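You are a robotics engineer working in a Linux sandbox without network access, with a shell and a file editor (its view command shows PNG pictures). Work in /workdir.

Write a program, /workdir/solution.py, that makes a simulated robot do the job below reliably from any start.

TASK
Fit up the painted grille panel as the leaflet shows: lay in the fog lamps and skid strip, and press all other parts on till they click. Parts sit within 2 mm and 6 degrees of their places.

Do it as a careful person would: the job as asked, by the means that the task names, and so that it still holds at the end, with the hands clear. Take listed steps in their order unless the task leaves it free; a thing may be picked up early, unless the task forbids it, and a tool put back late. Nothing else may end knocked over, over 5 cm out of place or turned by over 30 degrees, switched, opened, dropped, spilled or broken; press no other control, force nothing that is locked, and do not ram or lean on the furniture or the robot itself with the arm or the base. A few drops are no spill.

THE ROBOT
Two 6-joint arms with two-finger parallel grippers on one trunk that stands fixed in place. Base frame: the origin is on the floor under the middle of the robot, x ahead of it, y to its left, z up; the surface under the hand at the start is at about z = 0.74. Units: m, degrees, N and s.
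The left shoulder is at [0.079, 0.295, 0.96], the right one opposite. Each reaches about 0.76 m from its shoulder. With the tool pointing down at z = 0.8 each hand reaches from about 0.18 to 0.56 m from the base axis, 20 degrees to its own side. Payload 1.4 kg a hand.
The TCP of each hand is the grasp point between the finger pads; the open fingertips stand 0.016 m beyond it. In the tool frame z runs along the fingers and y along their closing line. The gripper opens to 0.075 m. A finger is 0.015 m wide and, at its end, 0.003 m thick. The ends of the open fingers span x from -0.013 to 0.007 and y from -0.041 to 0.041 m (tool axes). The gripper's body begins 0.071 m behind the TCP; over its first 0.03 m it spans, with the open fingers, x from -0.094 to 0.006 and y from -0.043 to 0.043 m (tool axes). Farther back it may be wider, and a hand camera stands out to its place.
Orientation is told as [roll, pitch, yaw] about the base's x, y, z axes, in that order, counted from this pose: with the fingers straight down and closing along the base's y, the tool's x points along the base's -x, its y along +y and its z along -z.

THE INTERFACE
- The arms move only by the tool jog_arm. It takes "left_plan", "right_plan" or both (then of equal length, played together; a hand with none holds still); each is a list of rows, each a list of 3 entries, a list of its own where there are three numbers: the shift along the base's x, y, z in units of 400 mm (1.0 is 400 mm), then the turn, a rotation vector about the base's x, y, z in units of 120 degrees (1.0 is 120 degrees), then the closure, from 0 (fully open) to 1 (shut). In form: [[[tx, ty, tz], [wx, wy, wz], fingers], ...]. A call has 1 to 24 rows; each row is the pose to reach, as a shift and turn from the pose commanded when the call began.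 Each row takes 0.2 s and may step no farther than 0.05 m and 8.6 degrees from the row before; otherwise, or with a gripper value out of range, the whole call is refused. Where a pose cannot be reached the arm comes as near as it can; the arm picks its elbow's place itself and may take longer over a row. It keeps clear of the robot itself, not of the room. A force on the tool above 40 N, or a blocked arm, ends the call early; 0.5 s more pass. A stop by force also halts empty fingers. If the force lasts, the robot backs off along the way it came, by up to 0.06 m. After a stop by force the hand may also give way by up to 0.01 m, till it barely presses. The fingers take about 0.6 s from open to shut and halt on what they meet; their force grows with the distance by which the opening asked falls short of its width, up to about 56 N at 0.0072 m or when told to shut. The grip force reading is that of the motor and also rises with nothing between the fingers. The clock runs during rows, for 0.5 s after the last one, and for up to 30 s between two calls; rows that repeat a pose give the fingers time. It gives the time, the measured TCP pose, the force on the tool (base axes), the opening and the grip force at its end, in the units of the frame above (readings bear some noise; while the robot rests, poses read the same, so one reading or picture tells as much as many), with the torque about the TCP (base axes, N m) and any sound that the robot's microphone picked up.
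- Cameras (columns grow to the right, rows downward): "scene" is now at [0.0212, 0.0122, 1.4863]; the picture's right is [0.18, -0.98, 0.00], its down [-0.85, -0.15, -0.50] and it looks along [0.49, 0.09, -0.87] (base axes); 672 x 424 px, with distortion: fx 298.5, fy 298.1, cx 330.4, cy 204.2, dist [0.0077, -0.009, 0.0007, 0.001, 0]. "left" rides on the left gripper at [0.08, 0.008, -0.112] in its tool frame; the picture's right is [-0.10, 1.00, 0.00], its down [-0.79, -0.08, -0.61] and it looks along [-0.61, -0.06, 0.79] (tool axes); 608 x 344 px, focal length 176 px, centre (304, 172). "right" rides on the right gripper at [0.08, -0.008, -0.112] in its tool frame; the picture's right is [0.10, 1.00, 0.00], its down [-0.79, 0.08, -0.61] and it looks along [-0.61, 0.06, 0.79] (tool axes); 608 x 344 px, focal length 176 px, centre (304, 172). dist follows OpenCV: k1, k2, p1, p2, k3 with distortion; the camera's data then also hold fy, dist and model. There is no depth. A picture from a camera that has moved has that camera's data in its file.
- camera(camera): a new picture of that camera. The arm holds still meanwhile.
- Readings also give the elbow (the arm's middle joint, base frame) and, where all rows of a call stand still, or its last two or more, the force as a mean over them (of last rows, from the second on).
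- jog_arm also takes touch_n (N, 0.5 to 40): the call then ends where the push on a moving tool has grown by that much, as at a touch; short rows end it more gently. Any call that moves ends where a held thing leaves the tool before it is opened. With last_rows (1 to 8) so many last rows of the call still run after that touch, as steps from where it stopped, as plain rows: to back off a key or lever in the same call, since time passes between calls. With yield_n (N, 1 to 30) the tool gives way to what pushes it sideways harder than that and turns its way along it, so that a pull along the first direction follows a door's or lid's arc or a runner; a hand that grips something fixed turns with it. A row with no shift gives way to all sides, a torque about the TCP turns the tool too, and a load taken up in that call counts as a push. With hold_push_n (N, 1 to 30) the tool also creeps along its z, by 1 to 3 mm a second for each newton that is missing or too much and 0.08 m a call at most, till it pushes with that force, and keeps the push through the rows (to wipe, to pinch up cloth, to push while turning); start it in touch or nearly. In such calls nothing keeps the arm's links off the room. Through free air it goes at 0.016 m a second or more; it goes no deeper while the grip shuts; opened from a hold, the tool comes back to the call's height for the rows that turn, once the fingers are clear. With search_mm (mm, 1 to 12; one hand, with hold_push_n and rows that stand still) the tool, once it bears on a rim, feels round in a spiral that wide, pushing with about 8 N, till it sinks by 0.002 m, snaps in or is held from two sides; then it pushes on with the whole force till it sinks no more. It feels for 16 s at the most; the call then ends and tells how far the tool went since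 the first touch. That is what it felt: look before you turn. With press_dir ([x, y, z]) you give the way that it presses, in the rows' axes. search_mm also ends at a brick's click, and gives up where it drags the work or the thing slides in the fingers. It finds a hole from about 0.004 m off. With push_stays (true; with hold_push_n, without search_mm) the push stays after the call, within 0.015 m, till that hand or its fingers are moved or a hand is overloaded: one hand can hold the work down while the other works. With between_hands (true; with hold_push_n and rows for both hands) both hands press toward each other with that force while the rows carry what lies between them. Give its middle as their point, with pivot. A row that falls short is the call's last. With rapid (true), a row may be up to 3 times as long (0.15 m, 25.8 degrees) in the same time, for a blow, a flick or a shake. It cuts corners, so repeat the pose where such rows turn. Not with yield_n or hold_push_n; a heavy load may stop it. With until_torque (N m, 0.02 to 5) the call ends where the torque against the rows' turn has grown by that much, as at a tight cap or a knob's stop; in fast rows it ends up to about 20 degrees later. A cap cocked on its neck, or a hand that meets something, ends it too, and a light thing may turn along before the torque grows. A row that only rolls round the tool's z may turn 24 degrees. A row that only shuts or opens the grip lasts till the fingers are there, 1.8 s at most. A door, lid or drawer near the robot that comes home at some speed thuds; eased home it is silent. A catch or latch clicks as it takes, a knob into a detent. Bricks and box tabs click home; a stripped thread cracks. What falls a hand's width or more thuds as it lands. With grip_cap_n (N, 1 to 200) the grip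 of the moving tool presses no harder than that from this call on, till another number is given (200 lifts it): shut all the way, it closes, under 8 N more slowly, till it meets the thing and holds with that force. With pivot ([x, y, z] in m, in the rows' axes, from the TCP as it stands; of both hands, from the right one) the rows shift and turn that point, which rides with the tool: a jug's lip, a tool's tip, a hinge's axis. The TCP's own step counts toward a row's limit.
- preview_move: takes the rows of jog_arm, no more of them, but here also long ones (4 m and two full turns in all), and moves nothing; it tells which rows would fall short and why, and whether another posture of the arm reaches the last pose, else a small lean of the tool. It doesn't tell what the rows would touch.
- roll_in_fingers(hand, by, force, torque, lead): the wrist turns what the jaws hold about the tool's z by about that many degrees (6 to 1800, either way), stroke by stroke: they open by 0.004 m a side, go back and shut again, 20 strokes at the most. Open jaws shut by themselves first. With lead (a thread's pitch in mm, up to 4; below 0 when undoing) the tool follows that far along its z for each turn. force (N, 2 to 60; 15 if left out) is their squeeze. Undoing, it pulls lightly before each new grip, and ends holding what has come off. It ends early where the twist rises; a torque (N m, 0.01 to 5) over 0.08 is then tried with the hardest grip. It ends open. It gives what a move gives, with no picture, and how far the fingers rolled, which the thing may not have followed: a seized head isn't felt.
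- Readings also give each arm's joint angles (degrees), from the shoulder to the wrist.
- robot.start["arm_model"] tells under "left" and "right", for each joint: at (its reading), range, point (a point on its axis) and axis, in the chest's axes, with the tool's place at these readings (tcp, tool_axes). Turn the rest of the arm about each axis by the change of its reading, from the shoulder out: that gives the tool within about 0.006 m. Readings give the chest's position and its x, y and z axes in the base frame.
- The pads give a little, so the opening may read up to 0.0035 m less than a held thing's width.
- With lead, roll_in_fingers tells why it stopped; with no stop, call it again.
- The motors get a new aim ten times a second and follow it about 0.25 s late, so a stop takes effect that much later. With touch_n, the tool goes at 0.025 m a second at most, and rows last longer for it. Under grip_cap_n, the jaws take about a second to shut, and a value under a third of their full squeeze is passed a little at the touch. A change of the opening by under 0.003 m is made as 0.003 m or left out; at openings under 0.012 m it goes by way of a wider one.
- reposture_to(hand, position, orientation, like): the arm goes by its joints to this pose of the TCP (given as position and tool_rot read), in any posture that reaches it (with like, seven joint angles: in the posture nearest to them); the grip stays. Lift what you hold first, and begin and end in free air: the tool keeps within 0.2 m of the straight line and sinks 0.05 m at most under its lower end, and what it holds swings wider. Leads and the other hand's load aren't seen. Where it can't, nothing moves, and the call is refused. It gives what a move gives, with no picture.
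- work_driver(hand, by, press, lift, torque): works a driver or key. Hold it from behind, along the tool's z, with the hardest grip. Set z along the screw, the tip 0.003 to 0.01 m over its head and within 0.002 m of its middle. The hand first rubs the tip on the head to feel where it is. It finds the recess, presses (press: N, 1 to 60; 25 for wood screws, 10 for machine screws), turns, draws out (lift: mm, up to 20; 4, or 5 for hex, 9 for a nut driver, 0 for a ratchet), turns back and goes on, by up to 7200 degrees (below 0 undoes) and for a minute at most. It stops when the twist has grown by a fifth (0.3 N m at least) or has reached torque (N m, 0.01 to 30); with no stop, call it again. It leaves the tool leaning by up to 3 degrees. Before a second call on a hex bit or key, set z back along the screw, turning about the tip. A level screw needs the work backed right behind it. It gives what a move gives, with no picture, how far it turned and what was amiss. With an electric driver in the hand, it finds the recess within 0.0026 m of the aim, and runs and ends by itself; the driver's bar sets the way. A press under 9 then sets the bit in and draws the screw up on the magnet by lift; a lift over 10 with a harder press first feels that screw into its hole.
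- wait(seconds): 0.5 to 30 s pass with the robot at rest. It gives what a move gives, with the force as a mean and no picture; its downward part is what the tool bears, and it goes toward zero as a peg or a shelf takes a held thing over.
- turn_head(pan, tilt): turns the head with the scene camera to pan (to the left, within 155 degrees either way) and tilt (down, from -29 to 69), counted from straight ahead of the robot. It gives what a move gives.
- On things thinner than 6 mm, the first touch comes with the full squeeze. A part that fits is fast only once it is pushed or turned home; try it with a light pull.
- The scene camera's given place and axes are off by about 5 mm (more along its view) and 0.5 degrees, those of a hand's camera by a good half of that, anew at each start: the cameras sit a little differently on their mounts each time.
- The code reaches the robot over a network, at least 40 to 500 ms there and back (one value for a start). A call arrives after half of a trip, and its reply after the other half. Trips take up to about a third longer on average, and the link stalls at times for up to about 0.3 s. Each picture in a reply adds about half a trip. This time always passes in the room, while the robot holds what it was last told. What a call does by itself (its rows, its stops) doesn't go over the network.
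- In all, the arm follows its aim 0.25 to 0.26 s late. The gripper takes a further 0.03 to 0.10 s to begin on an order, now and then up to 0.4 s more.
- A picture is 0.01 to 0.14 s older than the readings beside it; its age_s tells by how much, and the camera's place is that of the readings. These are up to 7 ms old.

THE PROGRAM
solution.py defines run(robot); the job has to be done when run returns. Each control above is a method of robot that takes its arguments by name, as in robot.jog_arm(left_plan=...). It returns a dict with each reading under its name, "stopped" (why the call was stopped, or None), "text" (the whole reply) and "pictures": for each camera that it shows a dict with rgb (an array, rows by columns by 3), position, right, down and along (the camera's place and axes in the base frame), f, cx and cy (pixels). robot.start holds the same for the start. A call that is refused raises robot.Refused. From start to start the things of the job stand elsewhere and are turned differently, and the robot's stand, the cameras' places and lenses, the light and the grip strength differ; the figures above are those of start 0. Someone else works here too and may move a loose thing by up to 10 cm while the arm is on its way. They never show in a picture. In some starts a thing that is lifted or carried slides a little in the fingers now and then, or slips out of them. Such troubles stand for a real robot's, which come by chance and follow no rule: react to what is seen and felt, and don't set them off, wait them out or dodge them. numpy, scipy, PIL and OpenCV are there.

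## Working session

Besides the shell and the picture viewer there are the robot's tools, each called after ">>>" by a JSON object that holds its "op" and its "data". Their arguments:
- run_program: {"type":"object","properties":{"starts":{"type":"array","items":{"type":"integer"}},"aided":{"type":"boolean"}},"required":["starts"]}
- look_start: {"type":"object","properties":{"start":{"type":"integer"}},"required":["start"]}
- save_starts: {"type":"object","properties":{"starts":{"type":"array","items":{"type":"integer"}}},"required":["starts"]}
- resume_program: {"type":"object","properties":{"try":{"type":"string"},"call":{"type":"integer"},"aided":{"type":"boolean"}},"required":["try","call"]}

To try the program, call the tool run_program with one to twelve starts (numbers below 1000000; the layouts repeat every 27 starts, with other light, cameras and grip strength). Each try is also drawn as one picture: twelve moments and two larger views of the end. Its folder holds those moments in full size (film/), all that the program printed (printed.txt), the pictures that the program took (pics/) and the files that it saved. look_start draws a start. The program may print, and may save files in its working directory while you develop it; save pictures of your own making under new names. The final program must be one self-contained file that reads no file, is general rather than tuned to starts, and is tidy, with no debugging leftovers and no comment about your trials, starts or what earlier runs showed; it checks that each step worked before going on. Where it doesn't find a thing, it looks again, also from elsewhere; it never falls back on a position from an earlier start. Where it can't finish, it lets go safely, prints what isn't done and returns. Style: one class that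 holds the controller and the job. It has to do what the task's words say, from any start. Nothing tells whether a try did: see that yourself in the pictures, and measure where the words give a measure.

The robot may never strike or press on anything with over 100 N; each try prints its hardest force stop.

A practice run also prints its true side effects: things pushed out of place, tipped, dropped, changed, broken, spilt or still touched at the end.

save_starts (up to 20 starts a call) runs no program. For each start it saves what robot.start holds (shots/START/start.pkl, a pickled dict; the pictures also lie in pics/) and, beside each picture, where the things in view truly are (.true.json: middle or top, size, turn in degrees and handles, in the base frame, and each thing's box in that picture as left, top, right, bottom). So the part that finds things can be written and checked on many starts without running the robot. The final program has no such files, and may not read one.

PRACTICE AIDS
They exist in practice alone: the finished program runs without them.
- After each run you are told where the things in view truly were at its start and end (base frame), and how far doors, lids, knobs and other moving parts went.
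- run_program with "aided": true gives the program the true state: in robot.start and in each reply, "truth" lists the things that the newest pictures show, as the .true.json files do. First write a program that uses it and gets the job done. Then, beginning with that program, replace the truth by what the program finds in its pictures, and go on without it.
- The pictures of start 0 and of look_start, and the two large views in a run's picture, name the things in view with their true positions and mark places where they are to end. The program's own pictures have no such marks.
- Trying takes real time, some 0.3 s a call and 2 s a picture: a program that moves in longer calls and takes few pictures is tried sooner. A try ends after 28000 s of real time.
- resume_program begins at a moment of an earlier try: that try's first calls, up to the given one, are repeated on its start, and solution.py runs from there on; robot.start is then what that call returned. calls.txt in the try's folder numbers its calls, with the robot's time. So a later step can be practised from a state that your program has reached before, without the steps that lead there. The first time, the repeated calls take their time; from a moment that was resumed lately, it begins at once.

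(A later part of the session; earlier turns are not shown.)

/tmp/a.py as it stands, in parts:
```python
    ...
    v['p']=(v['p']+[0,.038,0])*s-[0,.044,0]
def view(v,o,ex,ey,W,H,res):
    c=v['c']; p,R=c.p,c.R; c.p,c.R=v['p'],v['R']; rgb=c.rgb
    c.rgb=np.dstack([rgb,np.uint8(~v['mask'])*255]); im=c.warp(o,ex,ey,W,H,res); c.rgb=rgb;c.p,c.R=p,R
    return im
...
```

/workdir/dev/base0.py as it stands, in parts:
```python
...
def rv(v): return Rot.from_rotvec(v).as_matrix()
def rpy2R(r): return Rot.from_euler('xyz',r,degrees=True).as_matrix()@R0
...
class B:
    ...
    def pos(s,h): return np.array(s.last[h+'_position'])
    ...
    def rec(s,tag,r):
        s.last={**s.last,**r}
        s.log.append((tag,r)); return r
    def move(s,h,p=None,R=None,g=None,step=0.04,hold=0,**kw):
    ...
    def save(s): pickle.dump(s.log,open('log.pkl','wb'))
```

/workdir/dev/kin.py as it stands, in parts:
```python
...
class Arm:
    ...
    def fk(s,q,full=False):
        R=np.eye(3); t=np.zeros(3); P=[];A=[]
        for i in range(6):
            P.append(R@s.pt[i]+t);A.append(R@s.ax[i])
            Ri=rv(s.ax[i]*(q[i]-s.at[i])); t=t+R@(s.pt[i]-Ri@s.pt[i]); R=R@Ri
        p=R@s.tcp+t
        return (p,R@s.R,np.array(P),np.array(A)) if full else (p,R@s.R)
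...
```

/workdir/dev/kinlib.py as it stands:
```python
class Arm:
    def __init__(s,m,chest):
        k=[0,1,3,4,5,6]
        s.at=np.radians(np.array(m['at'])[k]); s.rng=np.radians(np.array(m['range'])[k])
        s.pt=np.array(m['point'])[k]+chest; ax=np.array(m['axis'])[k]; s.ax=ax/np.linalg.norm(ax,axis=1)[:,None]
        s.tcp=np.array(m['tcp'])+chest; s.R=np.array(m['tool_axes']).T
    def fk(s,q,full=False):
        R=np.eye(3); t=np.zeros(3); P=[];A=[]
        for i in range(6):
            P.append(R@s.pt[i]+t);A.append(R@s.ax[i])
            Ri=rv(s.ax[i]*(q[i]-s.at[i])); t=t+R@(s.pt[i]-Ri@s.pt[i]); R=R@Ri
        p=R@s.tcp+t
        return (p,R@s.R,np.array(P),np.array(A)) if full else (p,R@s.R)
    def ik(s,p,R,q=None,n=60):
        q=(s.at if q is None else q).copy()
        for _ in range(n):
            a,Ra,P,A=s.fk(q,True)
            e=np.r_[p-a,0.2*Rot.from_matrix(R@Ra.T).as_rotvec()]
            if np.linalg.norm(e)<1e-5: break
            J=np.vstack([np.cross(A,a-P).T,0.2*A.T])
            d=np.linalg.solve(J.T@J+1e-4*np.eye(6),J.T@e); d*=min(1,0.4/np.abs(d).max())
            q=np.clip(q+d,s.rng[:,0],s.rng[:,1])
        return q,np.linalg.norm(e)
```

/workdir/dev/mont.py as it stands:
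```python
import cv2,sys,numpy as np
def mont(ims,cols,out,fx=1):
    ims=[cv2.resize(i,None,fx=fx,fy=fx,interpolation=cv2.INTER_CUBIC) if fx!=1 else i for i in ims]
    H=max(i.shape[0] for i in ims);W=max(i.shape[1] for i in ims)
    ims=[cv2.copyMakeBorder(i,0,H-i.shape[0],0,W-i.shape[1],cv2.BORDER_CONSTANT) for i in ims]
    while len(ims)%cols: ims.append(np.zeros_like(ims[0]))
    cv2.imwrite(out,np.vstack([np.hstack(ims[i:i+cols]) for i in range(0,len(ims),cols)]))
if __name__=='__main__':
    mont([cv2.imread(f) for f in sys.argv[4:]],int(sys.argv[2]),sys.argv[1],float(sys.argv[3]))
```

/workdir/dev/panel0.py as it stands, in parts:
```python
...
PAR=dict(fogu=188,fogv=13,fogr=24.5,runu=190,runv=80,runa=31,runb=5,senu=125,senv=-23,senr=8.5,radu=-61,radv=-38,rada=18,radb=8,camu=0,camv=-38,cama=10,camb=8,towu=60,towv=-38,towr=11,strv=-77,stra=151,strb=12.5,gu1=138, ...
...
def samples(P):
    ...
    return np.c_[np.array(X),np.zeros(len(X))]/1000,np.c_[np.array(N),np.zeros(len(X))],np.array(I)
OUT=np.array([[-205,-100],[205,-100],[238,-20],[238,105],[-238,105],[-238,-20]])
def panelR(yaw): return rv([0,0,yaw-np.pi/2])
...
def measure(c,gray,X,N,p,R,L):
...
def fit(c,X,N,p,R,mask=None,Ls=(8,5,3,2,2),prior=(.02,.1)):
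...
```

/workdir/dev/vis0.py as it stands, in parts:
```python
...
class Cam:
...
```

View /workdir/v/a.png

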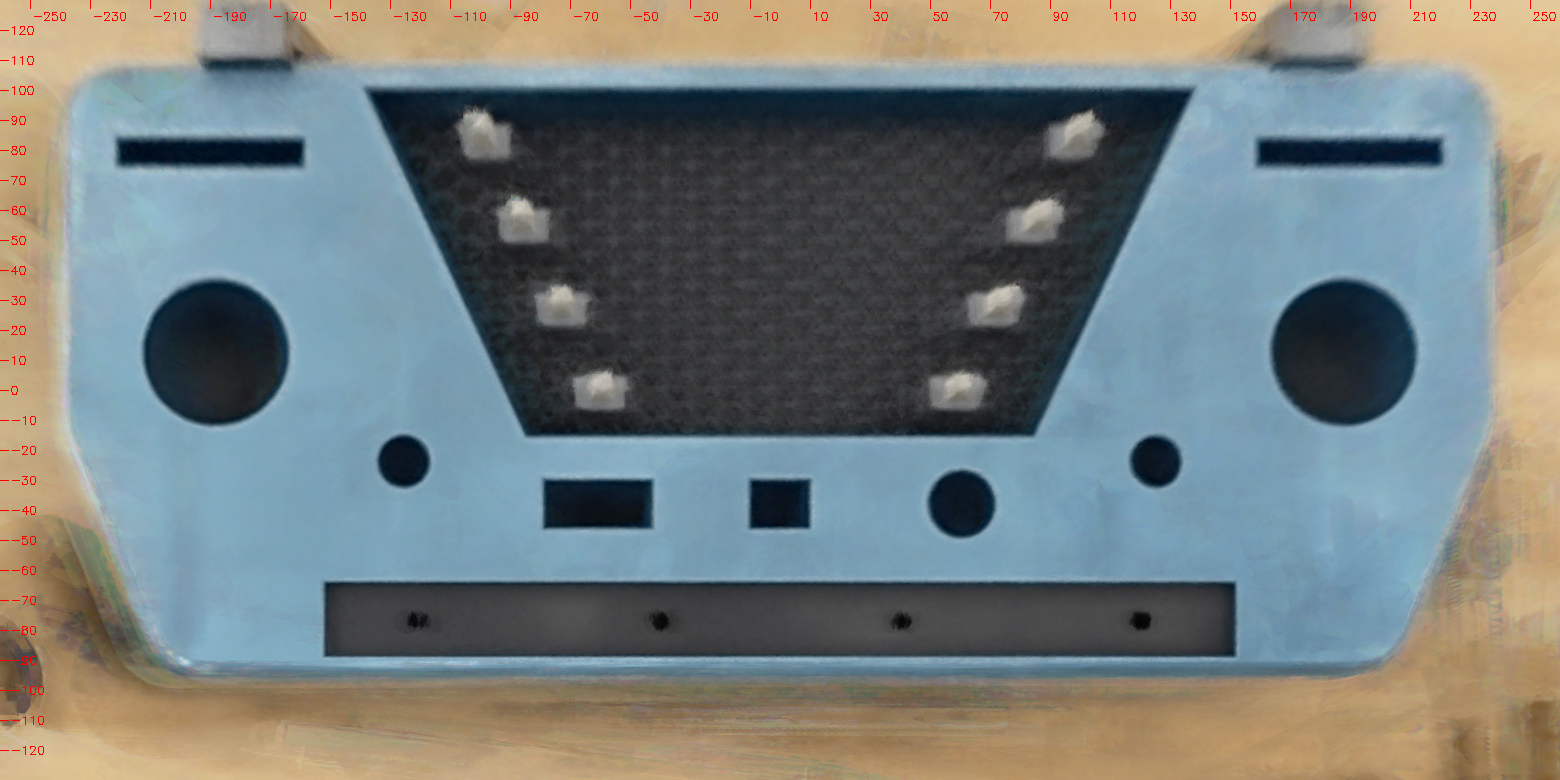

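```bash
cd /workdir; rm -f v/*.png; python3 - <<'EOF'
s=open('/workdir/dev/base0.py').read()
s=s.replace("        s.log.append((tag,r)); return r","""        r2=dict(r); r2['cmd']=({k:v.copy() for k,v in s.cp.items()},{k:v.copy() for k,v in s.cR.items()})
        if r.get('pictures'):
            n='p%04d.pkl'%len(s.log); pickle.dump(r['pictures'],open(n,'wb')); r2['pictures']=n
        s.log.append((tag,r2)); return r""")
open('/workdir/dev/base0.py','w').write(s)
s=open('/workdir/dev/vis0.py').read()
s+='''
def loadlog(d): return pickle.load(open(d+'/log.pkl','rb'))
def loadcam(d,r): return Cam(list(pickle.load(open(d+'/'+r['pictures'],'rb')).values())[0])
'''
open('/workdir/dev/vis0.py','w').write(s)
EOF
cat > dev/e3.py <<'EOF'
def run(robot):
    b=B(robot); b.verbose=False
    st=robot.start
    pan={10.3:(0.48,0.096),-10.8:(0.449,-0.125)}.get(st['head pan, tilt'][0],(0.454,0.002))
    truth=st['truth']['things'] if isinstance(st['truth'],dict) else st['truth']
    rng=np.random.default_rng(1)
    b.move('right',[0.12,-0.55,1.0],rpy2R([0,0,-70])); b.move('left',[0.12,0.55,1.0],rpy2R([0,0,70])); b.cam('scene')
    for pn,tl in [(0,60),(25,58),(-25,58)]:
        b.rec('head',robot.turn_head(pan=pn,tilt=tl)); b.cam('scene')
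    q0=np.radians([0,30,70,50,90,0])
    for h,sg in (('left',1),('right',-1)):
        A=Arm(st['arm_model'][h],np.array(st['chest position']))
        def okq(p,R):
            q,e=A.ik(p,R,q0); return e<1e-4 and .3<q[2]<2.4 and np.all(q>A.rng[:,0]+.1) and np.all(q<A.rng[:,1]-.1)
        b.move(h,[0.35,0.25*sg,0.92],rpy2R([0,0,0]))
        yaws=np.r_[np.linspace(0,-100,10),np.linspace(-100,90,18),np.linspace(80,0,4)]*sg
        for yaw in yaws:
            for t in range(300):
                p=np.array([pan[0]+rng.uniform(-.1,.1),pan[1]+rng.uniform(-.2,.2),rng.uniform(.83,.88)])
                R=rpy2R([rng.uniform(-15,15),rng.uniform(-38,20),yaw])
                cam=p+R@[.08,0,-.112]; look=R@[-.45,0,.89]; hit=cam+look*(0.77-cam[2])/look[2]
                if abs(hit[0]-pan[0])<.11 and abs(hit[1]-pan[1])<.24 and cam[2]>.87 and okq(p,R): break
            else: continue
            b.move(h,p,R,hold=1); b.cam(h,'panel')
        b.move(h,[pan[0],pan[1]+0.1*sg,0.85],rpy2R([0,-15,0]),hold=1)
        for ax in range(3):
            for d in [3,3,-3,-3,-3,-3,3,3]:
                b.move(h,b.cp[h]+np.eye(3)[ax]*d*.001); b.cam(h,'panel small')
        for ax in range(3):
            for d in [2,2,-2,-2]:
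                b.move(h,None,rv(np.eye(3)[ax]*np.radians(d))@b.cR[h]); b.cam(h,'panel turn')
        b.move(h,[pan[0]-.045,pan[1]+0.17*sg,0.83],rpy2R([0,-15,0]),g=1,hold=3); b.cam(h,'shut')
        b.move(h,b.cp[h]-[0,0,.07],step=.005,touch_n=5); b.cam(h,'touch')
        for f in (10,25):
            b.move(h,hold=8,hold_push_n=f,press_dir=[0,0,-1]); b.cam(h,'push')
        b.cp[h]=b.pos(h); b.move(h,b.cp[h]+[0,0,.05])
        b.move(h,[.42,.6*sg,.9],rpy2R([0,15,20*sg]))
        for g in (1,.85,.7,.5,.25,0): b.move(h,g=g,hold=2); b.cam(h,'fing')
        seen=set()
        for t in truth:
            if t['name'] in seen or (t['centre'][1]-.02)*sg<0 or ('slat' in t['name'] and 'longest' not in t['name']): continue
            seen.add(t['name']); c=np.array(t['centre']); az=np.degrees(np.arctan2(c[1]-.3*sg,c[0]-.06))
            b.move(h,[b.cp[h][0],b.cp[h][1],.86])
            for pit,dy,back in [(-30,-35,0),(-35,0,.03),(-30,35,0),(-15,0,-.05)]:
                R=rpy2R([0,pit,az+dy]); p=np.r_[c[:2]-back*np.array([np.cos(np.radians(az)),np.sin(np.radians(az))]),.825]
                if okq(p,R): b.move(h,p,R,hold=1); b.cam(h,'part '+t['name'])
        b.move(h,[0.3,0.3*sg,0.92],rpy2R([0,0,0]))
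        b.move(h,[0.12,0.55*sg,1.0],rpy2R([0,0,70*sg]))
    b.save()
EOF
cat dev/base0.py dev/kinlib.py dev/e3.py > solution.py; python3 -c "
import pickle,re,numpy as np
o=pickle.load(open('/workdir/runs/005_start0/prev.pkl','rb'))+pickle.load(open('/workdir/runs/005_start1/prev.pkl','rb'))
print(set(re.sub(r'[-\d.]+','#',x[3]) for x in o))
import cv2
im=np.full((500,1000,3),255,np.uint8)
for p,R,q,t in o:
    q=np.degrees(q); bad='body' in t
    cv2.circle(im,(int((q[2]-120)*8),int(400-q[1]*4)),3,(0,0,255) if bad else (0,150,0),-1)
    cv2.circle(im,(500+int((q[2]-120)*8),int(350-q[3]*3.5)),3,(0,0,255) if bad else (0,150,0),-1)
cv2.imwrite('/workdir/v/a.png',im)
"
```

```text
{"left hand would fall short: row # (row #: the arm would meet the robot's body; short by # m and # degrees; no clear posture reaches the last pose from here; it does with the tool turned by [#, #, #] degrees about the base axes)", "left hand would fall short: row # (row #: the arm would meet the robot's body; short by # m and # degrees; no clear posture reaches the last pose from here)", "left hand would fall short: row # (row #: the arm would meet the robot's body; short by # m and # degrees; another posture of the arm reaches the last pose)", 'every row is in reach'}
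```

>>> {"op": "run_program", "data": {"starts": [0,1,7], "aided": true}}

```text
start 0: the program ran to its end; ended at 362 s after 401 calls; force stops 0; side effects: none; picture: runs/006_start0/film.png
truly, at the start (base frame, m): fog lamp middle [0.41, 0.502, 0.758], turned -97.0 degrees; fog lamp middle [0.27, 0.518, 0.758], turned 159.0 degrees; skid strip middle [0.457, -0.327, 0.746], turned 3.0 degrees; longest chrome slat middle [0.283, 0.222, 0.747], turned 88.0 degrees; long chrome slat middle [0.324, -0.047, 0.747], turned -82.0 degrees; short chrome slat middle [0.401, -0.177, 0.747], turned 7.0 degrees; shortest chrome slat middle [0.367, 0.075, 0.747], turned 96.0 degrees; lamp ring middle [0.545, 0.39, 0.749], turned 129.0 degrees; lamp ring middle [0.384, 0.355, 0.749], turned 76.0 degrees; running lamp middle [0.443, 0.574, 0.749], turned -1.0 degrees; running lamp middle [0.235, 0.173, 0.749], turned 96.0 degrees; parking sensor middle [0.621, 0.162, 0.75], turned -51.0 degrees; parking sensor middle [0.464, -0.256, 0.75], turned -4.0 degrees; radar cover middle [0.616, 0.063, 0.748], turned -98.0 degrees; front camera middle [0.582, -0.162, 0.751], turned -16.0 degrees; towing eye cover middle [0.271, -0.242, 0.748], turned 130.0 degrees
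truly, at the end (base frame, m): fog lamp middle [0.41, 0.502, 0.758], turned -97.0 degrees; fog lamp middle [0.27, 0.518, 0.758], turned 159.0 degrees; skid strip middle [0.457, -0.327, 0.746], turned 3.0 degrees; longest chrome slat middle [0.283, 0.222, 0.747], turned 88.0 degrees; long chrome slat middle [0.324, -0.047, 0.747], turned -82.0 degrees; short chrome slat middle [0.401, -0.177, 0.747], turned 7.0 degrees; shortest chrome slat middle [0.367, 0.075, 0.747], turned 96.0 degrees; lamp ring middle [0.545, 0.39, 0.749], turned 129.0 degrees; lamp ring middle [0.384, 0.355, 0.749], turned 76.0 degrees; running lamp middle [0.443, 0.574, 0.749], turned -1.0 degrees; running lamp middle [0.235, 0.173, 0.749], turned 96.0 degrees; parking sensor middle [0.621, 0.162, 0.75], turned -51.0 degrees; parking sensor middle [0.464, -0.256, 0.75], turned -4.0 degrees; radar cover middle [0.616, 0.063, 0.748], turned -98.0 degrees; front camera middle [0.582, -0.162, 0.751], turned -16.0 degrees; towing eye cover middle [0.271, -0.242, 0.748], turned 130.0 degrees
SHORT []
SHORT ['left hand out of reach, approached as far as the arm can: row 8 (row 8: joint 4 at its end (1 is at the shoulder); short by 0.025 m and 3.0 degrees)']
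SHORT ['left hand out of reach, approached as far as the arm can: row 1 (row 1: joint 4 at its end (1 is at the shoulder); short by 0.008 m and 0.0 degrees)']
SHORT ["left hand out of reach, approached as far as the arm can: row 1 (row 1: the arm can't take that pose from this posture; short by 0.034 m and 0.0 degrees)"]
SHORT []
SHORT ['right hand out of reach, approached as far as the arm can: row 13 (row 13: joint 4 at its end (1 is at the shoulder); short by 0.035 m and 2.0 degrees)']
SHORT ['right hand out of reach, approached as far as the arm can: row 1 (row 1: joint 4 at its end (1 is at the shoulder); short by 0.01 m and 0.0 degrees)']

start 1: the program ran to its end; ended at 402 s after 403 calls; force stops 0; side effects: none; picture: runs/006_start1/film.png
truly, at the start (base frame, m): fog lamp middle [0.603, -0.047, 0.758], turned -17.0 degrees; fog lamp middle [0.43, 0.236, 0.758], turned -159.0 degrees; skid strip middle [0.385, -0.563, 0.746], turned -16.0 degrees; longest chrome slat middle [0.27, 0.026, 0.747], turned -101.0 degrees; long chrome slat middle [0.212, -0.122, 0.747], turned -94.0 degrees; short chrome slat middle [0.232, -0.239, 0.747], turned -95.0 degrees; shortest chrome slat middle [0.328, -0.047, 0.747], turned -103.0 degrees; lamp ring middle [0.375, 0.147, 0.749], turned -97.0 degrees; lamp ring middle [0.289, 0.302, 0.749], turned -13.0 degrees; running lamp middle [0.512, 0.328, 0.749], turned -168.0 degrees; running lamp middle [0.271, 0.228, 0.749], turned -35.0 degrees; parking sensor middle [0.368, -0.372, 0.75], turned 28.0 degrees; parking sensor middle [0.281, -0.292, 0.75], turned 147.0 degrees; radar cover middle [0.281, -0.359, 0.748], turned 117.0 degrees; front camera middle [0.52, -0.425, 0.751], turned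 -29.0 degrees; towing eye cover middle [0.428, -0.422, 0.748], turned -61.0 degrees
truly, at the end (base frame, m): fog lamp middle [0.603, -0.047, 0.758], turned -17.0 degrees; fog lamp middle [0.43, 0.236, 0.758], turned -159.0 degrees; skid strip middle [0.385, -0.563, 0.746], turned -16.0 degrees; longest chrome slat middle [0.27, 0.026, 0.747], turned -101.0 degrees; long chrome slat middle [0.212, -0.122, 0.747], turned -94.0 degrees; short chrome slat middle [0.232, -0.239, 0.747], turned -95.0 degrees; shortest chrome slat middle [0.328, -0.047, 0.747], turned -103.0 degrees; lamp ring middle [0.375, 0.147, 0.749], turned -97.0 degrees; lamp ring middle [0.289, 0.302, 0.749], turned -13.0 degrees; running lamp middle [0.512, 0.328, 0.749], turned -168.0 degrees; running lamp middle [0.271, 0.228, 0.749], turned -35.0 degrees; parking sensor middle [0.368, -0.372, 0.75], turned 28.0 degrees; parking sensor middle [0.281, -0.292, 0.75], turned 147.0 degrees; radar cover middle [0.281, -0.359, 0.748], turned 117.0 degrees; front camera middle [0.52, -0.425, 0.751], turned -29.0 degrees; towing eye cover middle [0.428, -0.422, 0.748], turned -61.0 degrees
SHORT []
SHORT ['left hand out of reach, approached as far as the arm can: row 13 (row 13: joint 4 at its end (1 is at the shoulder); short by 0.029 m and 2.0 degrees)']
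SHORT ["left hand out of reach, approached as far as the arm can: row 1 (row 1: the arm can't take that pose from this posture; short by 0.0 m and 5.0 degrees)"]
SHORT []
SHORT ['right hand out of reach, approached as far as the arm can: row 7 (row 7: joint 4 at its end (1 is at the shoulder); short by 0.02 m and 2.0 degrees)']

start 7: the program ran to its end; ended at 372 s after 374 calls; force stops 0; side effects: none; picture: runs/006_start7/film.png
truly, at the start (base frame, m): fog lamp middle [0.343, 0.456, 0.758], turned 154.0 degrees; fog lamp middle [0.443, 0.267, 0.758], turned 149.0 degrees; skid strip middle [0.462, -0.455, 0.746], turned 2.0 degrees; longest chrome slat middle [0.248, 0.104, 0.747], turned -78.0 degrees; long chrome slat middle [0.47, -0.252, 0.747], turned 179.0 degrees; short chrome slat middle [0.33, -0.093, 0.747], turned -94.0 degrees; shortest chrome slat middle [0.332, 0.103, 0.747], turned -88.0 degrees; lamp ring middle [0.643, 0.251, 0.749], turned 165.0 degrees; lamp ring middle [0.504, 0.454, 0.749], turned -157.0 degrees; running lamp middle [0.337, 0.236, 0.749], turned -9.0 degrees; running lamp middle [0.359, 0.367, 0.749], turned -58.0 degrees; parking sensor middle [0.242, -0.101, 0.75], turned -69.0 degrees; parking sensor middle [0.679, -0.275, 0.75], turned -143.0 degrees; radar cover middle [0.264, -0.243, 0.748], turned 6.0 degrees; front camera middle [0.625, -0.077, 0.751], turned 13.0 degrees; towing eye cover middle [0.257, -0.176, 0.748], turned -154.0 degrees
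truly, at the end (base frame, m): fog lamp middle [0.343, 0.456, 0.758], turned 154.0 degrees; fog lamp middle [0.443, 0.267, 0.758], turned 149.0 degrees; skid strip middle [0.462, -0.455, 0.746], turned 2.0 degrees; longest chrome slat middle [0.248, 0.104, 0.747], turned -78.0 degrees; long chrome slat middle [0.47, -0.252, 0.747], turned 179.0 degrees; short chrome slat middle [0.33, -0.093, 0.747], turned -94.0 degrees; shortest chrome slat middle [0.332, 0.103, 0.747], turned -88.0 degrees; lamp ring middle [0.643, 0.251, 0.749], turned 165.0 degrees; lamp ring middle [0.504, 0.454, 0.749], turned -157.0 degrees; running lamp middle [0.337, 0.236, 0.749], turned -9.0 degrees; running lamp middle [0.359, 0.367, 0.749], turned -58.0 degrees; parking sensor middle [0.242, -0.101, 0.75], turned -69.0 degrees; parking sensor middle [0.679, -0.275, 0.75], turned -143.0 degrees; radar cover middle [0.264, -0.243, 0.748], turned 6.0 degrees; front camera middle [0.625, -0.077, 0.751], turned 13.0 degrees; towing eye cover middle [0.257, -0.176, 0.748], turned -154.0 degrees
SHORT []
SHORT ['left hand out of reach, approached as far as the arm can: row 10 (row 10: joint 4 at its end (1 is at the shoulder); short by 0.029 m and 3.0 degrees)']
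SHORT ['left hand out of reach, approached as far as the arm can: row 1 (row 1: joint 4 at its end (1 is at the shoulder); short by 0.009 m and 0.0 degrees)']
SHORT []
SHORT ['right hand out of reach, approached as far as the arm can: row 10 (row 10: joint 4 at its end (1 is at the shoulder); short by 0.029 m and 2.0 degrees)']
```

```bash
cd /workdir
python3 - <<'EOF'
import re
s=open('/workdir/dev/panel0.py').read()
s=re.sub(r'PAR=dict\(.*\)',"PAR=dict(fogu=186,fogv=6,fogr=24.2,runu=188,runv=72,runa=31.1,runb=5,senu=124,senv=-30,senr=8.65,radu=-60,radv=-44,rada=18.15,radb=8.2,camu=0,camv=-44,cama=10.1,camb=8.2,towu=60,towv=-44,towr=11.2,strv=-82,stra=150.4,strb=12.4,gu1=137.3,gv1=93.3,gu0=83.9,gv0=-21.85)",s)
s=s.replace("OUT=np.array([[-205,-100],[205,-100],[238,-20],[238,105],[-238,105],[-238,-20]])","OUT=np.array([[-203,-101],[203,-101],[235,-20],[235,101],[-235,101],[-235,-20]])")
open('/workdir/dev/panel0.py','w').write(s)
EOF
cat > dev/fitviews.py <<'EOF'
import sys; sys.path.insert(0,'/workdir/dev')
from panel0 import *
from base0 import rpy2R
X,N,I=samples(PAR); pans=pickle.load(open('/workdir/dev/panels.pkl','rb'))
V=[];M={}
for st in (0,1,7):
    D=f'/workdir/runs/006_start{st}';L=loadlog(D)
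    o,a=pans[st]; o=o+[.002,0,0]; o[2]=.773; Rp=panelR(a)
    for h in ('left','right'):
        idx=[i for i,(t,r) in enumerate(L) if t.startswith('cam '+h) and t.split()[2] in('panel','shut','touch','push')]
        st_=np.array([loadcam(D,L[i][1]).rgb.max(-1) for i in idx[:30]])
        mask=cv2.dilate(np.uint8(np.percentile(st_,90,axis=0)<85),np.ones((5,5),np.uint8))>0
        mask[:150]=False; M[st,h]=mask; hist=[]
        for i in idx:
            c=loadcam(D,L[i][1]); rd=L[i-1][1]; mk=mask
            if 'panel' not in L[i][0]: mk=mask.copy(); mk[140:,240:370]=True
            dp,dr=(np.zeros(3),np.zeros(3)) if not hist else np.median(hist[-5:],0)
            p=(c.p+dp-o)@Rp; R=Rp.T@rv(dr)@c.R
            gray=cv2.GaussianBlur(c.rgb[...,2].astype(np.float32),(0,0),1.2)
            gx,gy=cv2.Sobel(gray,5,1,0)/8,cv2.Sobel(gray,5,0,1)/8; m=np.hypot(gx,gy)+4; gx=gx/m*~mk;gy=gy/m*~mk
            best=(-1,)
            for rz in np.radians([-6,-4,-2,0,2,4,6] if len(hist)<3 else [0]):
              for dz in ((-.01,0,.01) if len(hist)<3 else [0]):
                R1=R@rv([0,0,rz]); p1=p+[0,0,dz]
                uv,n,off,ok,b=measure(c,gray,X,N,p1,R1,1); ok=(uv>0).all(1)&(uv<[607,343]).all(1)
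                d=np.arange(-24,25,2); U=np.clip(np.int32(uv[ok,0,None,None]+d[None,:]+.5),0,607); W=np.clip(np.int32(uv[ok,1,None,None]+d[:,None]+.5),0,343)
                sc=(gx[W,U]*n[ok,0,None,None]+gy[W,U]*n[ok,1,None,None]).sum(0); k=np.unravel_index(sc.argmax(),sc.shape)
                if sc.max()>best[0]: best=(sc.max(),p1,R1@rv([d[k[0]]/200,-d[k[1]]/200,0]))
            p2,R2,m=fit(c,X,N,best[1],best[2],mk,Ls=(8,8,5,5,3,3,2,2,1.5))
            good=m['good'].sum()>150 and m['good'].sum()>.72*m['ok'].sum()
            if good: hist.append((o+Rp@p2-c.p,Rot.from_matrix(Rp@R2@c.R.T).as_rotvec()))
            V.append(dict(st=st,h=h,i=i,p=p2,R=R2,cp=c.p,cR=c.R,rd=rd,n=m['good'].sum(),good=good,tag=L[i][0],pic=L[i][1]['pictures']))
        print(st,h,len(idx),len(hist))
pickle.dump((V,M),open('/workdir/dev/V.pkl','wb'))
for t,r in L:
    if t=='move' and (r['stopped'] or 'push' in r['text']): print([l for l in r['text'].split('\n') if not l.startswith(('chest','head','left_j','right_j','left_e','right_e','left_g','right_g'))],r['stopped'])
EOF
python3 dev/fitviews.py
python3 - <<'EOF'
s=open('/tmp/a.py').read()
s=s[:s.index("P,V=")]+"""V,MK=pickle.load(open('/workdir/dev/V.pkl','rb'))
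V=[v for v in V if v['good'] and v['tag'].endswith('panel')]
for v in V: v['c']=loadcam(f"/workdir/runs/006_start{v['st']}",{'pictures':v['pic']}); v['mask']=MK[v['st'],v['h']]
"""+s[s.index("def view"):]
open('/tmp/a.py','w').write(s.replace('v/a.png','v/b.png'))
EOF
python3 -u /tmp/a.py
```

```text
0 left 72 72
0 right 72 72
1 left 72 69
1 right 72 72
7 left 72 71
7 right 72 72
['clock: 138.9', 'left_position: [0.4108, 0.1716, 0.7949]', 'left_tool_rot: [0.4, -15.5, 0.1]', 'left_wrist_force: [0.0, -1.4, -0.3]', 'left_torque: [0.06, 0.01, 0.02]', 'right_position: [0.1203, -0.5492, 0.9997]', 'right_tool_rot: [-0.2, 0.0, -69.5]', 'right_wrist_force: [-0.1, -0.1, 0.2]', 'right_torque: [-0.01, 0.0, 0.01]', "left joints allow a turn about the tool's z of: [140.0, -100.0]", "stopped in row 10 (left hand): the force on the tool changed by as much as was asked; the commanded pose now lies on the row's line, as far along as the tool got"] stopped in row 10 (left hand): the force on the tool changed by as much as was asked; the commanded pose now lies on the row's line, as far along as the tool got
['clock: 319.2', 'left_position: [0.1029, 0.5408, 1.0102]', 'left_tool_rot: [-0.8, 4.2, 69.2]', 'left_wrist_force: [0.5, 0.3, -0.4]', 'left_torque: [-0.03, 0.01, 0.0]', 'right_position: [0.4095, -0.1663, 0.7871]', 'right_tool_rot: [-0.3, -15.2, 0.4]', 'right_wrist_force: [0.1, 0.2, 1.2]', 'right_torque: [-0.03, 0.04, 0.02]', "right joints allow a turn about the tool's z of: [100.0, -140.0]", "stopped in row 12 (right hand): the force on the tool changed by as much as was asked; the commanded pose now lies on the row's line, as far along as the tool got"] stopped in row 12 (right hand): the force on the tool changed by as much as was asked; the commanded pose now lies on the row's line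, as far along as the tool got
[-120.2  -81.8   -3. ] 42
[-40.1 -82.1  -2.9] 57
[ 39.9 -82.3  -3.1] 44
[120.  -82.2  -3.1] 39
[-59.3  -5.8   4.5] 50
[58.8 -5.8  4.7] 48
[-72.2  22.2   4.4] 35
[71.8 22.1  4.6] 33
[-85.1  50.    4.6] 24
[84.8 50.1  4.6] 25
[-98.1  78.    4.5] 20
[97.7 78.2  4.4] 18
[ 0.55 -0.26 -0.79][ 0.67  0.09 -0.74][-0.51  0.44 -0.74][ 0.53  0.29 -0.79][-0.69  0.02 -0.72][-0.56  0.47 -0.68][-0.76 -0.02 -0.65]
```

View /workdir/v/b.png

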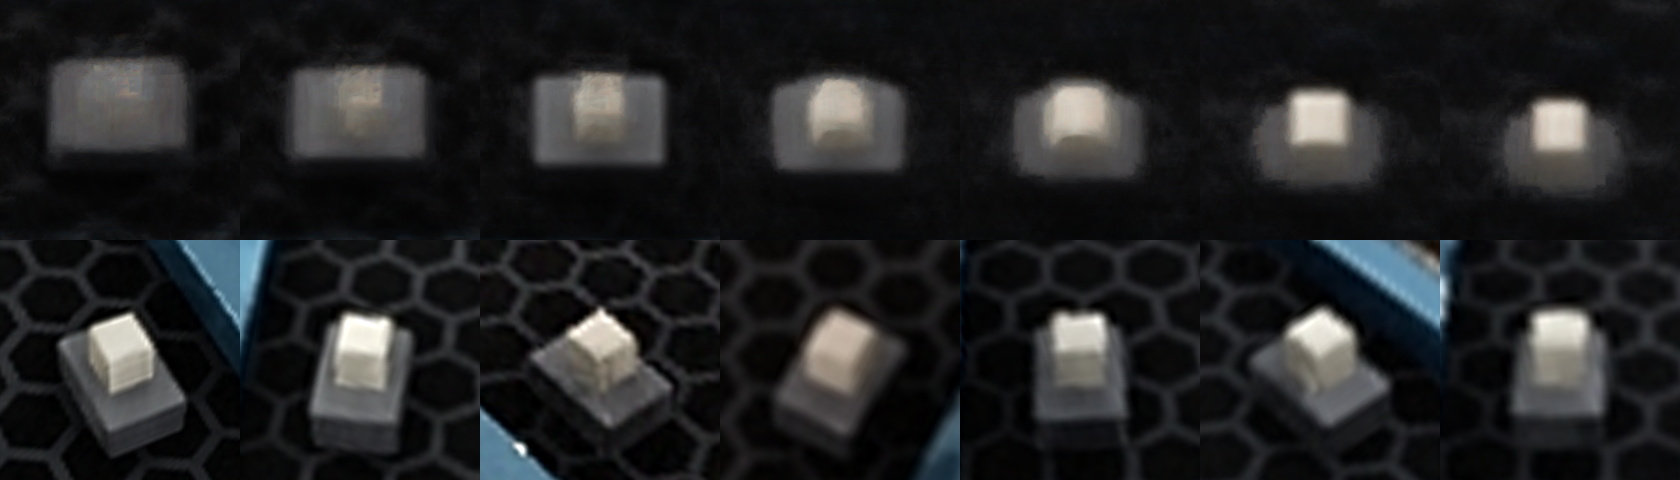

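View /workdir/v/a.png

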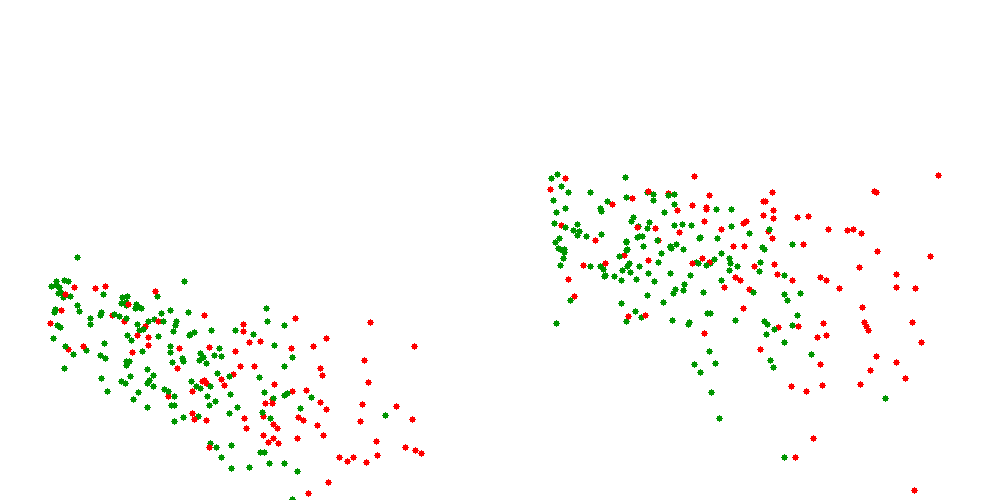

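```bash
cd /workdir; rm v/*.png
cat > /tmp/b.py <<'EOF'
import pickle,re,numpy as np,cv2
o=pickle.load(open('/workdir/runs/005_start0/prev.pkl','rb'))+pickle.load(open('/workdir/runs/005_start1/prev.pkl','rb'))
im=np.full((400,1300,3),255,np.uint8)
for x in (0,.1,.2,.3): cv2.line(im,(0,int(390-x*1000)),(1300,int(390-x*1000)),(200,200,200))
for y in (-.1,0,.1,.2,.3,.4,.5): cv2.line(im,(int(650-y*1000),0),(int(650-y*1000),400),(200,200,200)); cv2.putText(im,str(y),(int(650-y*1000),12),0,.4,0)
for p,R,q,t in o:
    c=p+R@[.08,0,-.112]; col=(0,0,255) if 'body' in t else (0,150,0)
    cv2.circle(im,(int(650-c[1]*1000),int(390-c[0]*1000)),3,col,-1)
    cv2.circle(im,(900+int((c[2]-.75)*1500),int(390-np.hypot(c[0]-.06,c[1]-.3)*1000)),3,col,-1)
cv2.imwrite('/workdir/v/a.png',im)
EOF
python3 /tmp/b.py
cat > dev/calib.py <<'EOF'
import sys; sys.path.insert(0,'/workdir/dev')
from panel0 import *
from kin import Arm,rpy2R
from scipy.optimize import least_squares
V,MK=pickle.load(open('/workdir/dev/V.pkl','rb')); pans=pickle.load(open('/workdir/dev/panels.pkl','rb'))
lg=lambda R:Rot.from_matrix(R).as_rotvec()
np.set_printoptions(precision=2)
def grav(P,A,p,R):
    ms=[(1.5,(P[1]+P[2])/2,1),(1.0,(P[2]+P[3])/2,2),(.47,(P[3]+P[4])/2,3),(.4,P[5],4),(.7,p+R@[-.035,0,-.09],5)]
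    return np.array([sum(A[j]@np.cross(c-P[j],[0,0,-9.81*m]) for m,c,k in ms if k>=j) for j in range(6)])
for st in (0,1,7):
  s0=pickle.load(open(f'/workdir/shots/{st}/start.pkl','rb')); o,a=pans[st]; o=o+[.002,0,0]; o[2]=.773; Rp=panelR(a)
  for h in('left','right'):
    A_=Arm(s0['arm_model'][h],np.array(s0['chest position'])); vs=[v for v in V if v['st']==st and v['h']==h and v['good']]
    for v in vs:
        q=np.radians(np.array(v['rd'][h+'_joint angles'])[[0,1,3,4,5,6]]); q,e=A_.ik(np.array(v['rd'][h+'_position']),rpy2R(v['rd'][h+'_tool_rot']),q); p,R,P,A=A_.fk(q,True)
        v['q']=q; c=v['cp']; v['J']=np.vstack([np.cross(A,c-P).T,A.T]); v['g']=grav(P,A,p,R)
        v['e']=np.r_[o+Rp@v['p']-c,lg(Rp@v['R']@v['cR'].T)]
        Z=np.zeros((3,3)); v['Jm']=np.block([[v['cR'],Z],[Z,v['cR']]]); v['Jp']=np.c_[np.eye(6)[:,:3],np.r_[np.cross([0,0,1],c-o),0,0,1]]
    W=np.r_[[1e3]*3,[150]*3]; tr=[v for v in vs if v['tag'].endswith('panel')]
    for name,f,pr in [('off',lambda v:np.c_[v['J'],v['Jm'],v['Jp']],[.05]*6+[.003]*3+[.006]*3+[.01]*3+[.01]),('grav',lambda v:np.c_[v['J'],v['Jm'],v['Jp'],(v['J']*v['g'])[:,1:]],[.05]*6+[.003]*3+[.006]*3+[.01]*3+[.01]+[.01,.01,.05,.05,.1])]:
        M=np.vstack([f(v)*W[:,None] for v in tr]); y=np.concatenate([v['e']*W for v in tr]); x=np.linalg.solve(M.T@M+np.diag(1/np.array(pr)**2),M.T@y)
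        r=np.array([v['e']-f(v)@x for v in tr]); rq=np.degrees([np.linalg.solve(v['J'],v['e']-f(v)@x) for v in vs])
        print(st,h,name,'mm',r[:,:3].std(0)*1e3,'deg',np.degrees(r[:,3:].std(0)),'joint',rq[:len(tr)].std(0))
    print('    off',np.degrees(x[:6]),'mount',x[6:9]*1e3,np.degrees(x[9:12]),'pan',x[12:15]*1e3,np.degrees(x[15]).round(2),'flex',np.degrees(x[16:]))
    if st==0 and h=='left' or st==1 and h=='right':
        im=np.full((6*110,900,3),255,np.uint8); dq=np.degrees(np.diff([v['q'] for v in vs],axis=0,prepend=0))
        for j in range(6):
            cv2.line(im,(0,55+110*j),(900,55+110*j),(200,200,200))
            for k in range(len(vs)): cv2.circle(im,(10+k*12,int(55+110*j-rq[k,j]*40)),3,(0,0,255) if dq[k,j]>.05 else (255,0,0) if dq[k,j]<-.05 else (0,0,0),-1)
        IM=im if st==0 else np.hstack([IM,im])
cv2.imwrite('/workdir/v/b.png',IM)
EOF
python3 dev/calib.py
```

```text
0 left off mm [1.26 1.08 0.73] deg [0.18 0.17 0.14] joint [0.18 1.9  3.97 2.01 0.19 0.12]
0 left grav mm [1.09 0.83 0.54] deg [0.12 0.17 0.13] joint [0.15 1.85 3.77 1.96 0.13 0.08]
    off [ 0.11 -2.35  1.37  3.07  0.3  -1.29] mount [ 0.84 -0.37 -1.99] [-0.17 -0.12 -0.11] pan [13.59 -6.37 -9.73] -0.01 flex [ 0.15 -0.37  0.97  0.97  2.49]
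0 right off mm [0.54 0.73 0.49] deg [0.14 0.16 0.15] joint [0.12 0.19 0.35 0.26 0.16 0.11]
0 right grav mm [0.45 0.66 0.44] deg [0.11 0.09 0.14] joint [0.11 0.16 0.31 0.22 0.12 0.11]
    off [-0.03 -1.71  0.72 -0.73  0.48 -2.25] mount [-0.46 -4.66 -1.04] [-0.14  0.12  0.08] pan [ 4.38 -2.31 -2.84] 0.15 flex [0.07 0.05 0.34 0.6  1.63]
1 left off mm [2.22 6.41 3.1 ] deg [0.22 0.64 0.32] joint [ 0.47  5.71 11.4   5.88  0.36  0.57]
1 left grav mm [2.19 6.35 3.1 ] deg [0.2  0.62 0.31] joint [ 0.48  5.62 11.2   5.77  0.35  0.57]
    off [-0.02  1.94 -4.23  3.89  0.58 -2.95] mount [-1.04 -1.7   3.38] [0.17 0.12 0.18] pan [14.51  4.32  1.  ] -0.45 flex [-0.08  0.64  0.33 -0.13  9.57]
1 right off mm [0.75 0.81 1.17] deg [0.37 0.2  0.18] joint [0.12 0.26 0.29 0.23 0.31 0.16]
1 right grav mm [0.5  0.62 0.94] deg [0.32 0.16 0.18] joint [0.12 0.22 0.24 0.21 0.32 0.16]
    off [-0.4  -1.64 -0.31 -1.74  0.02 -1.69] mount [-0.07  0.18  0.94] [-0.34 -0.12 -0.12] pan [-5.5   5.93 -1.59] -0.2 flex [0.13 0.14 0.62 0.44 2.26]
7 left off mm [1.27 1.06 0.92] deg [0.22 0.22 0.2 ] joint [0.19 0.43 0.83 0.46 0.2  0.19]
7 left grav mm [1.13 0.89 0.82] deg [0.17 0.21 0.2 ] joint [0.17 0.41 0.75 0.44 0.18 0.18]
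    off [-0.57 -1.87  0.38  4.69  0.82  1.73] mount [-1.77 -2.19  0.09] [-0.15 -0.09 -0.04] pan [ 12.    -1.68 -10.27] -0.14 flex [ 0.14 -0.21  0.78  0.36  5.63]
7 right off mm [1.92 7.49 1.52] deg [0.27 0.2  0.17] joint [0.88 1.09 1.79 0.8  0.22 0.85]
7 right grav mm [1.84 7.34 1.3 ] deg [0.34 0.29 0.17] joint [0.85 1.17 1.91 1.01 0.24 0.82]
    off [ 0.93 -3.85  1.82 -4.19  0.18 -4.99] mount [ 0.3   9.   -4.39] [-0.09  0.16  0.04] pan [-7.72 -0.61 -9.78] -0.08 flex [ 0.18  0.05 -0.55  0.9  -0.21]
```

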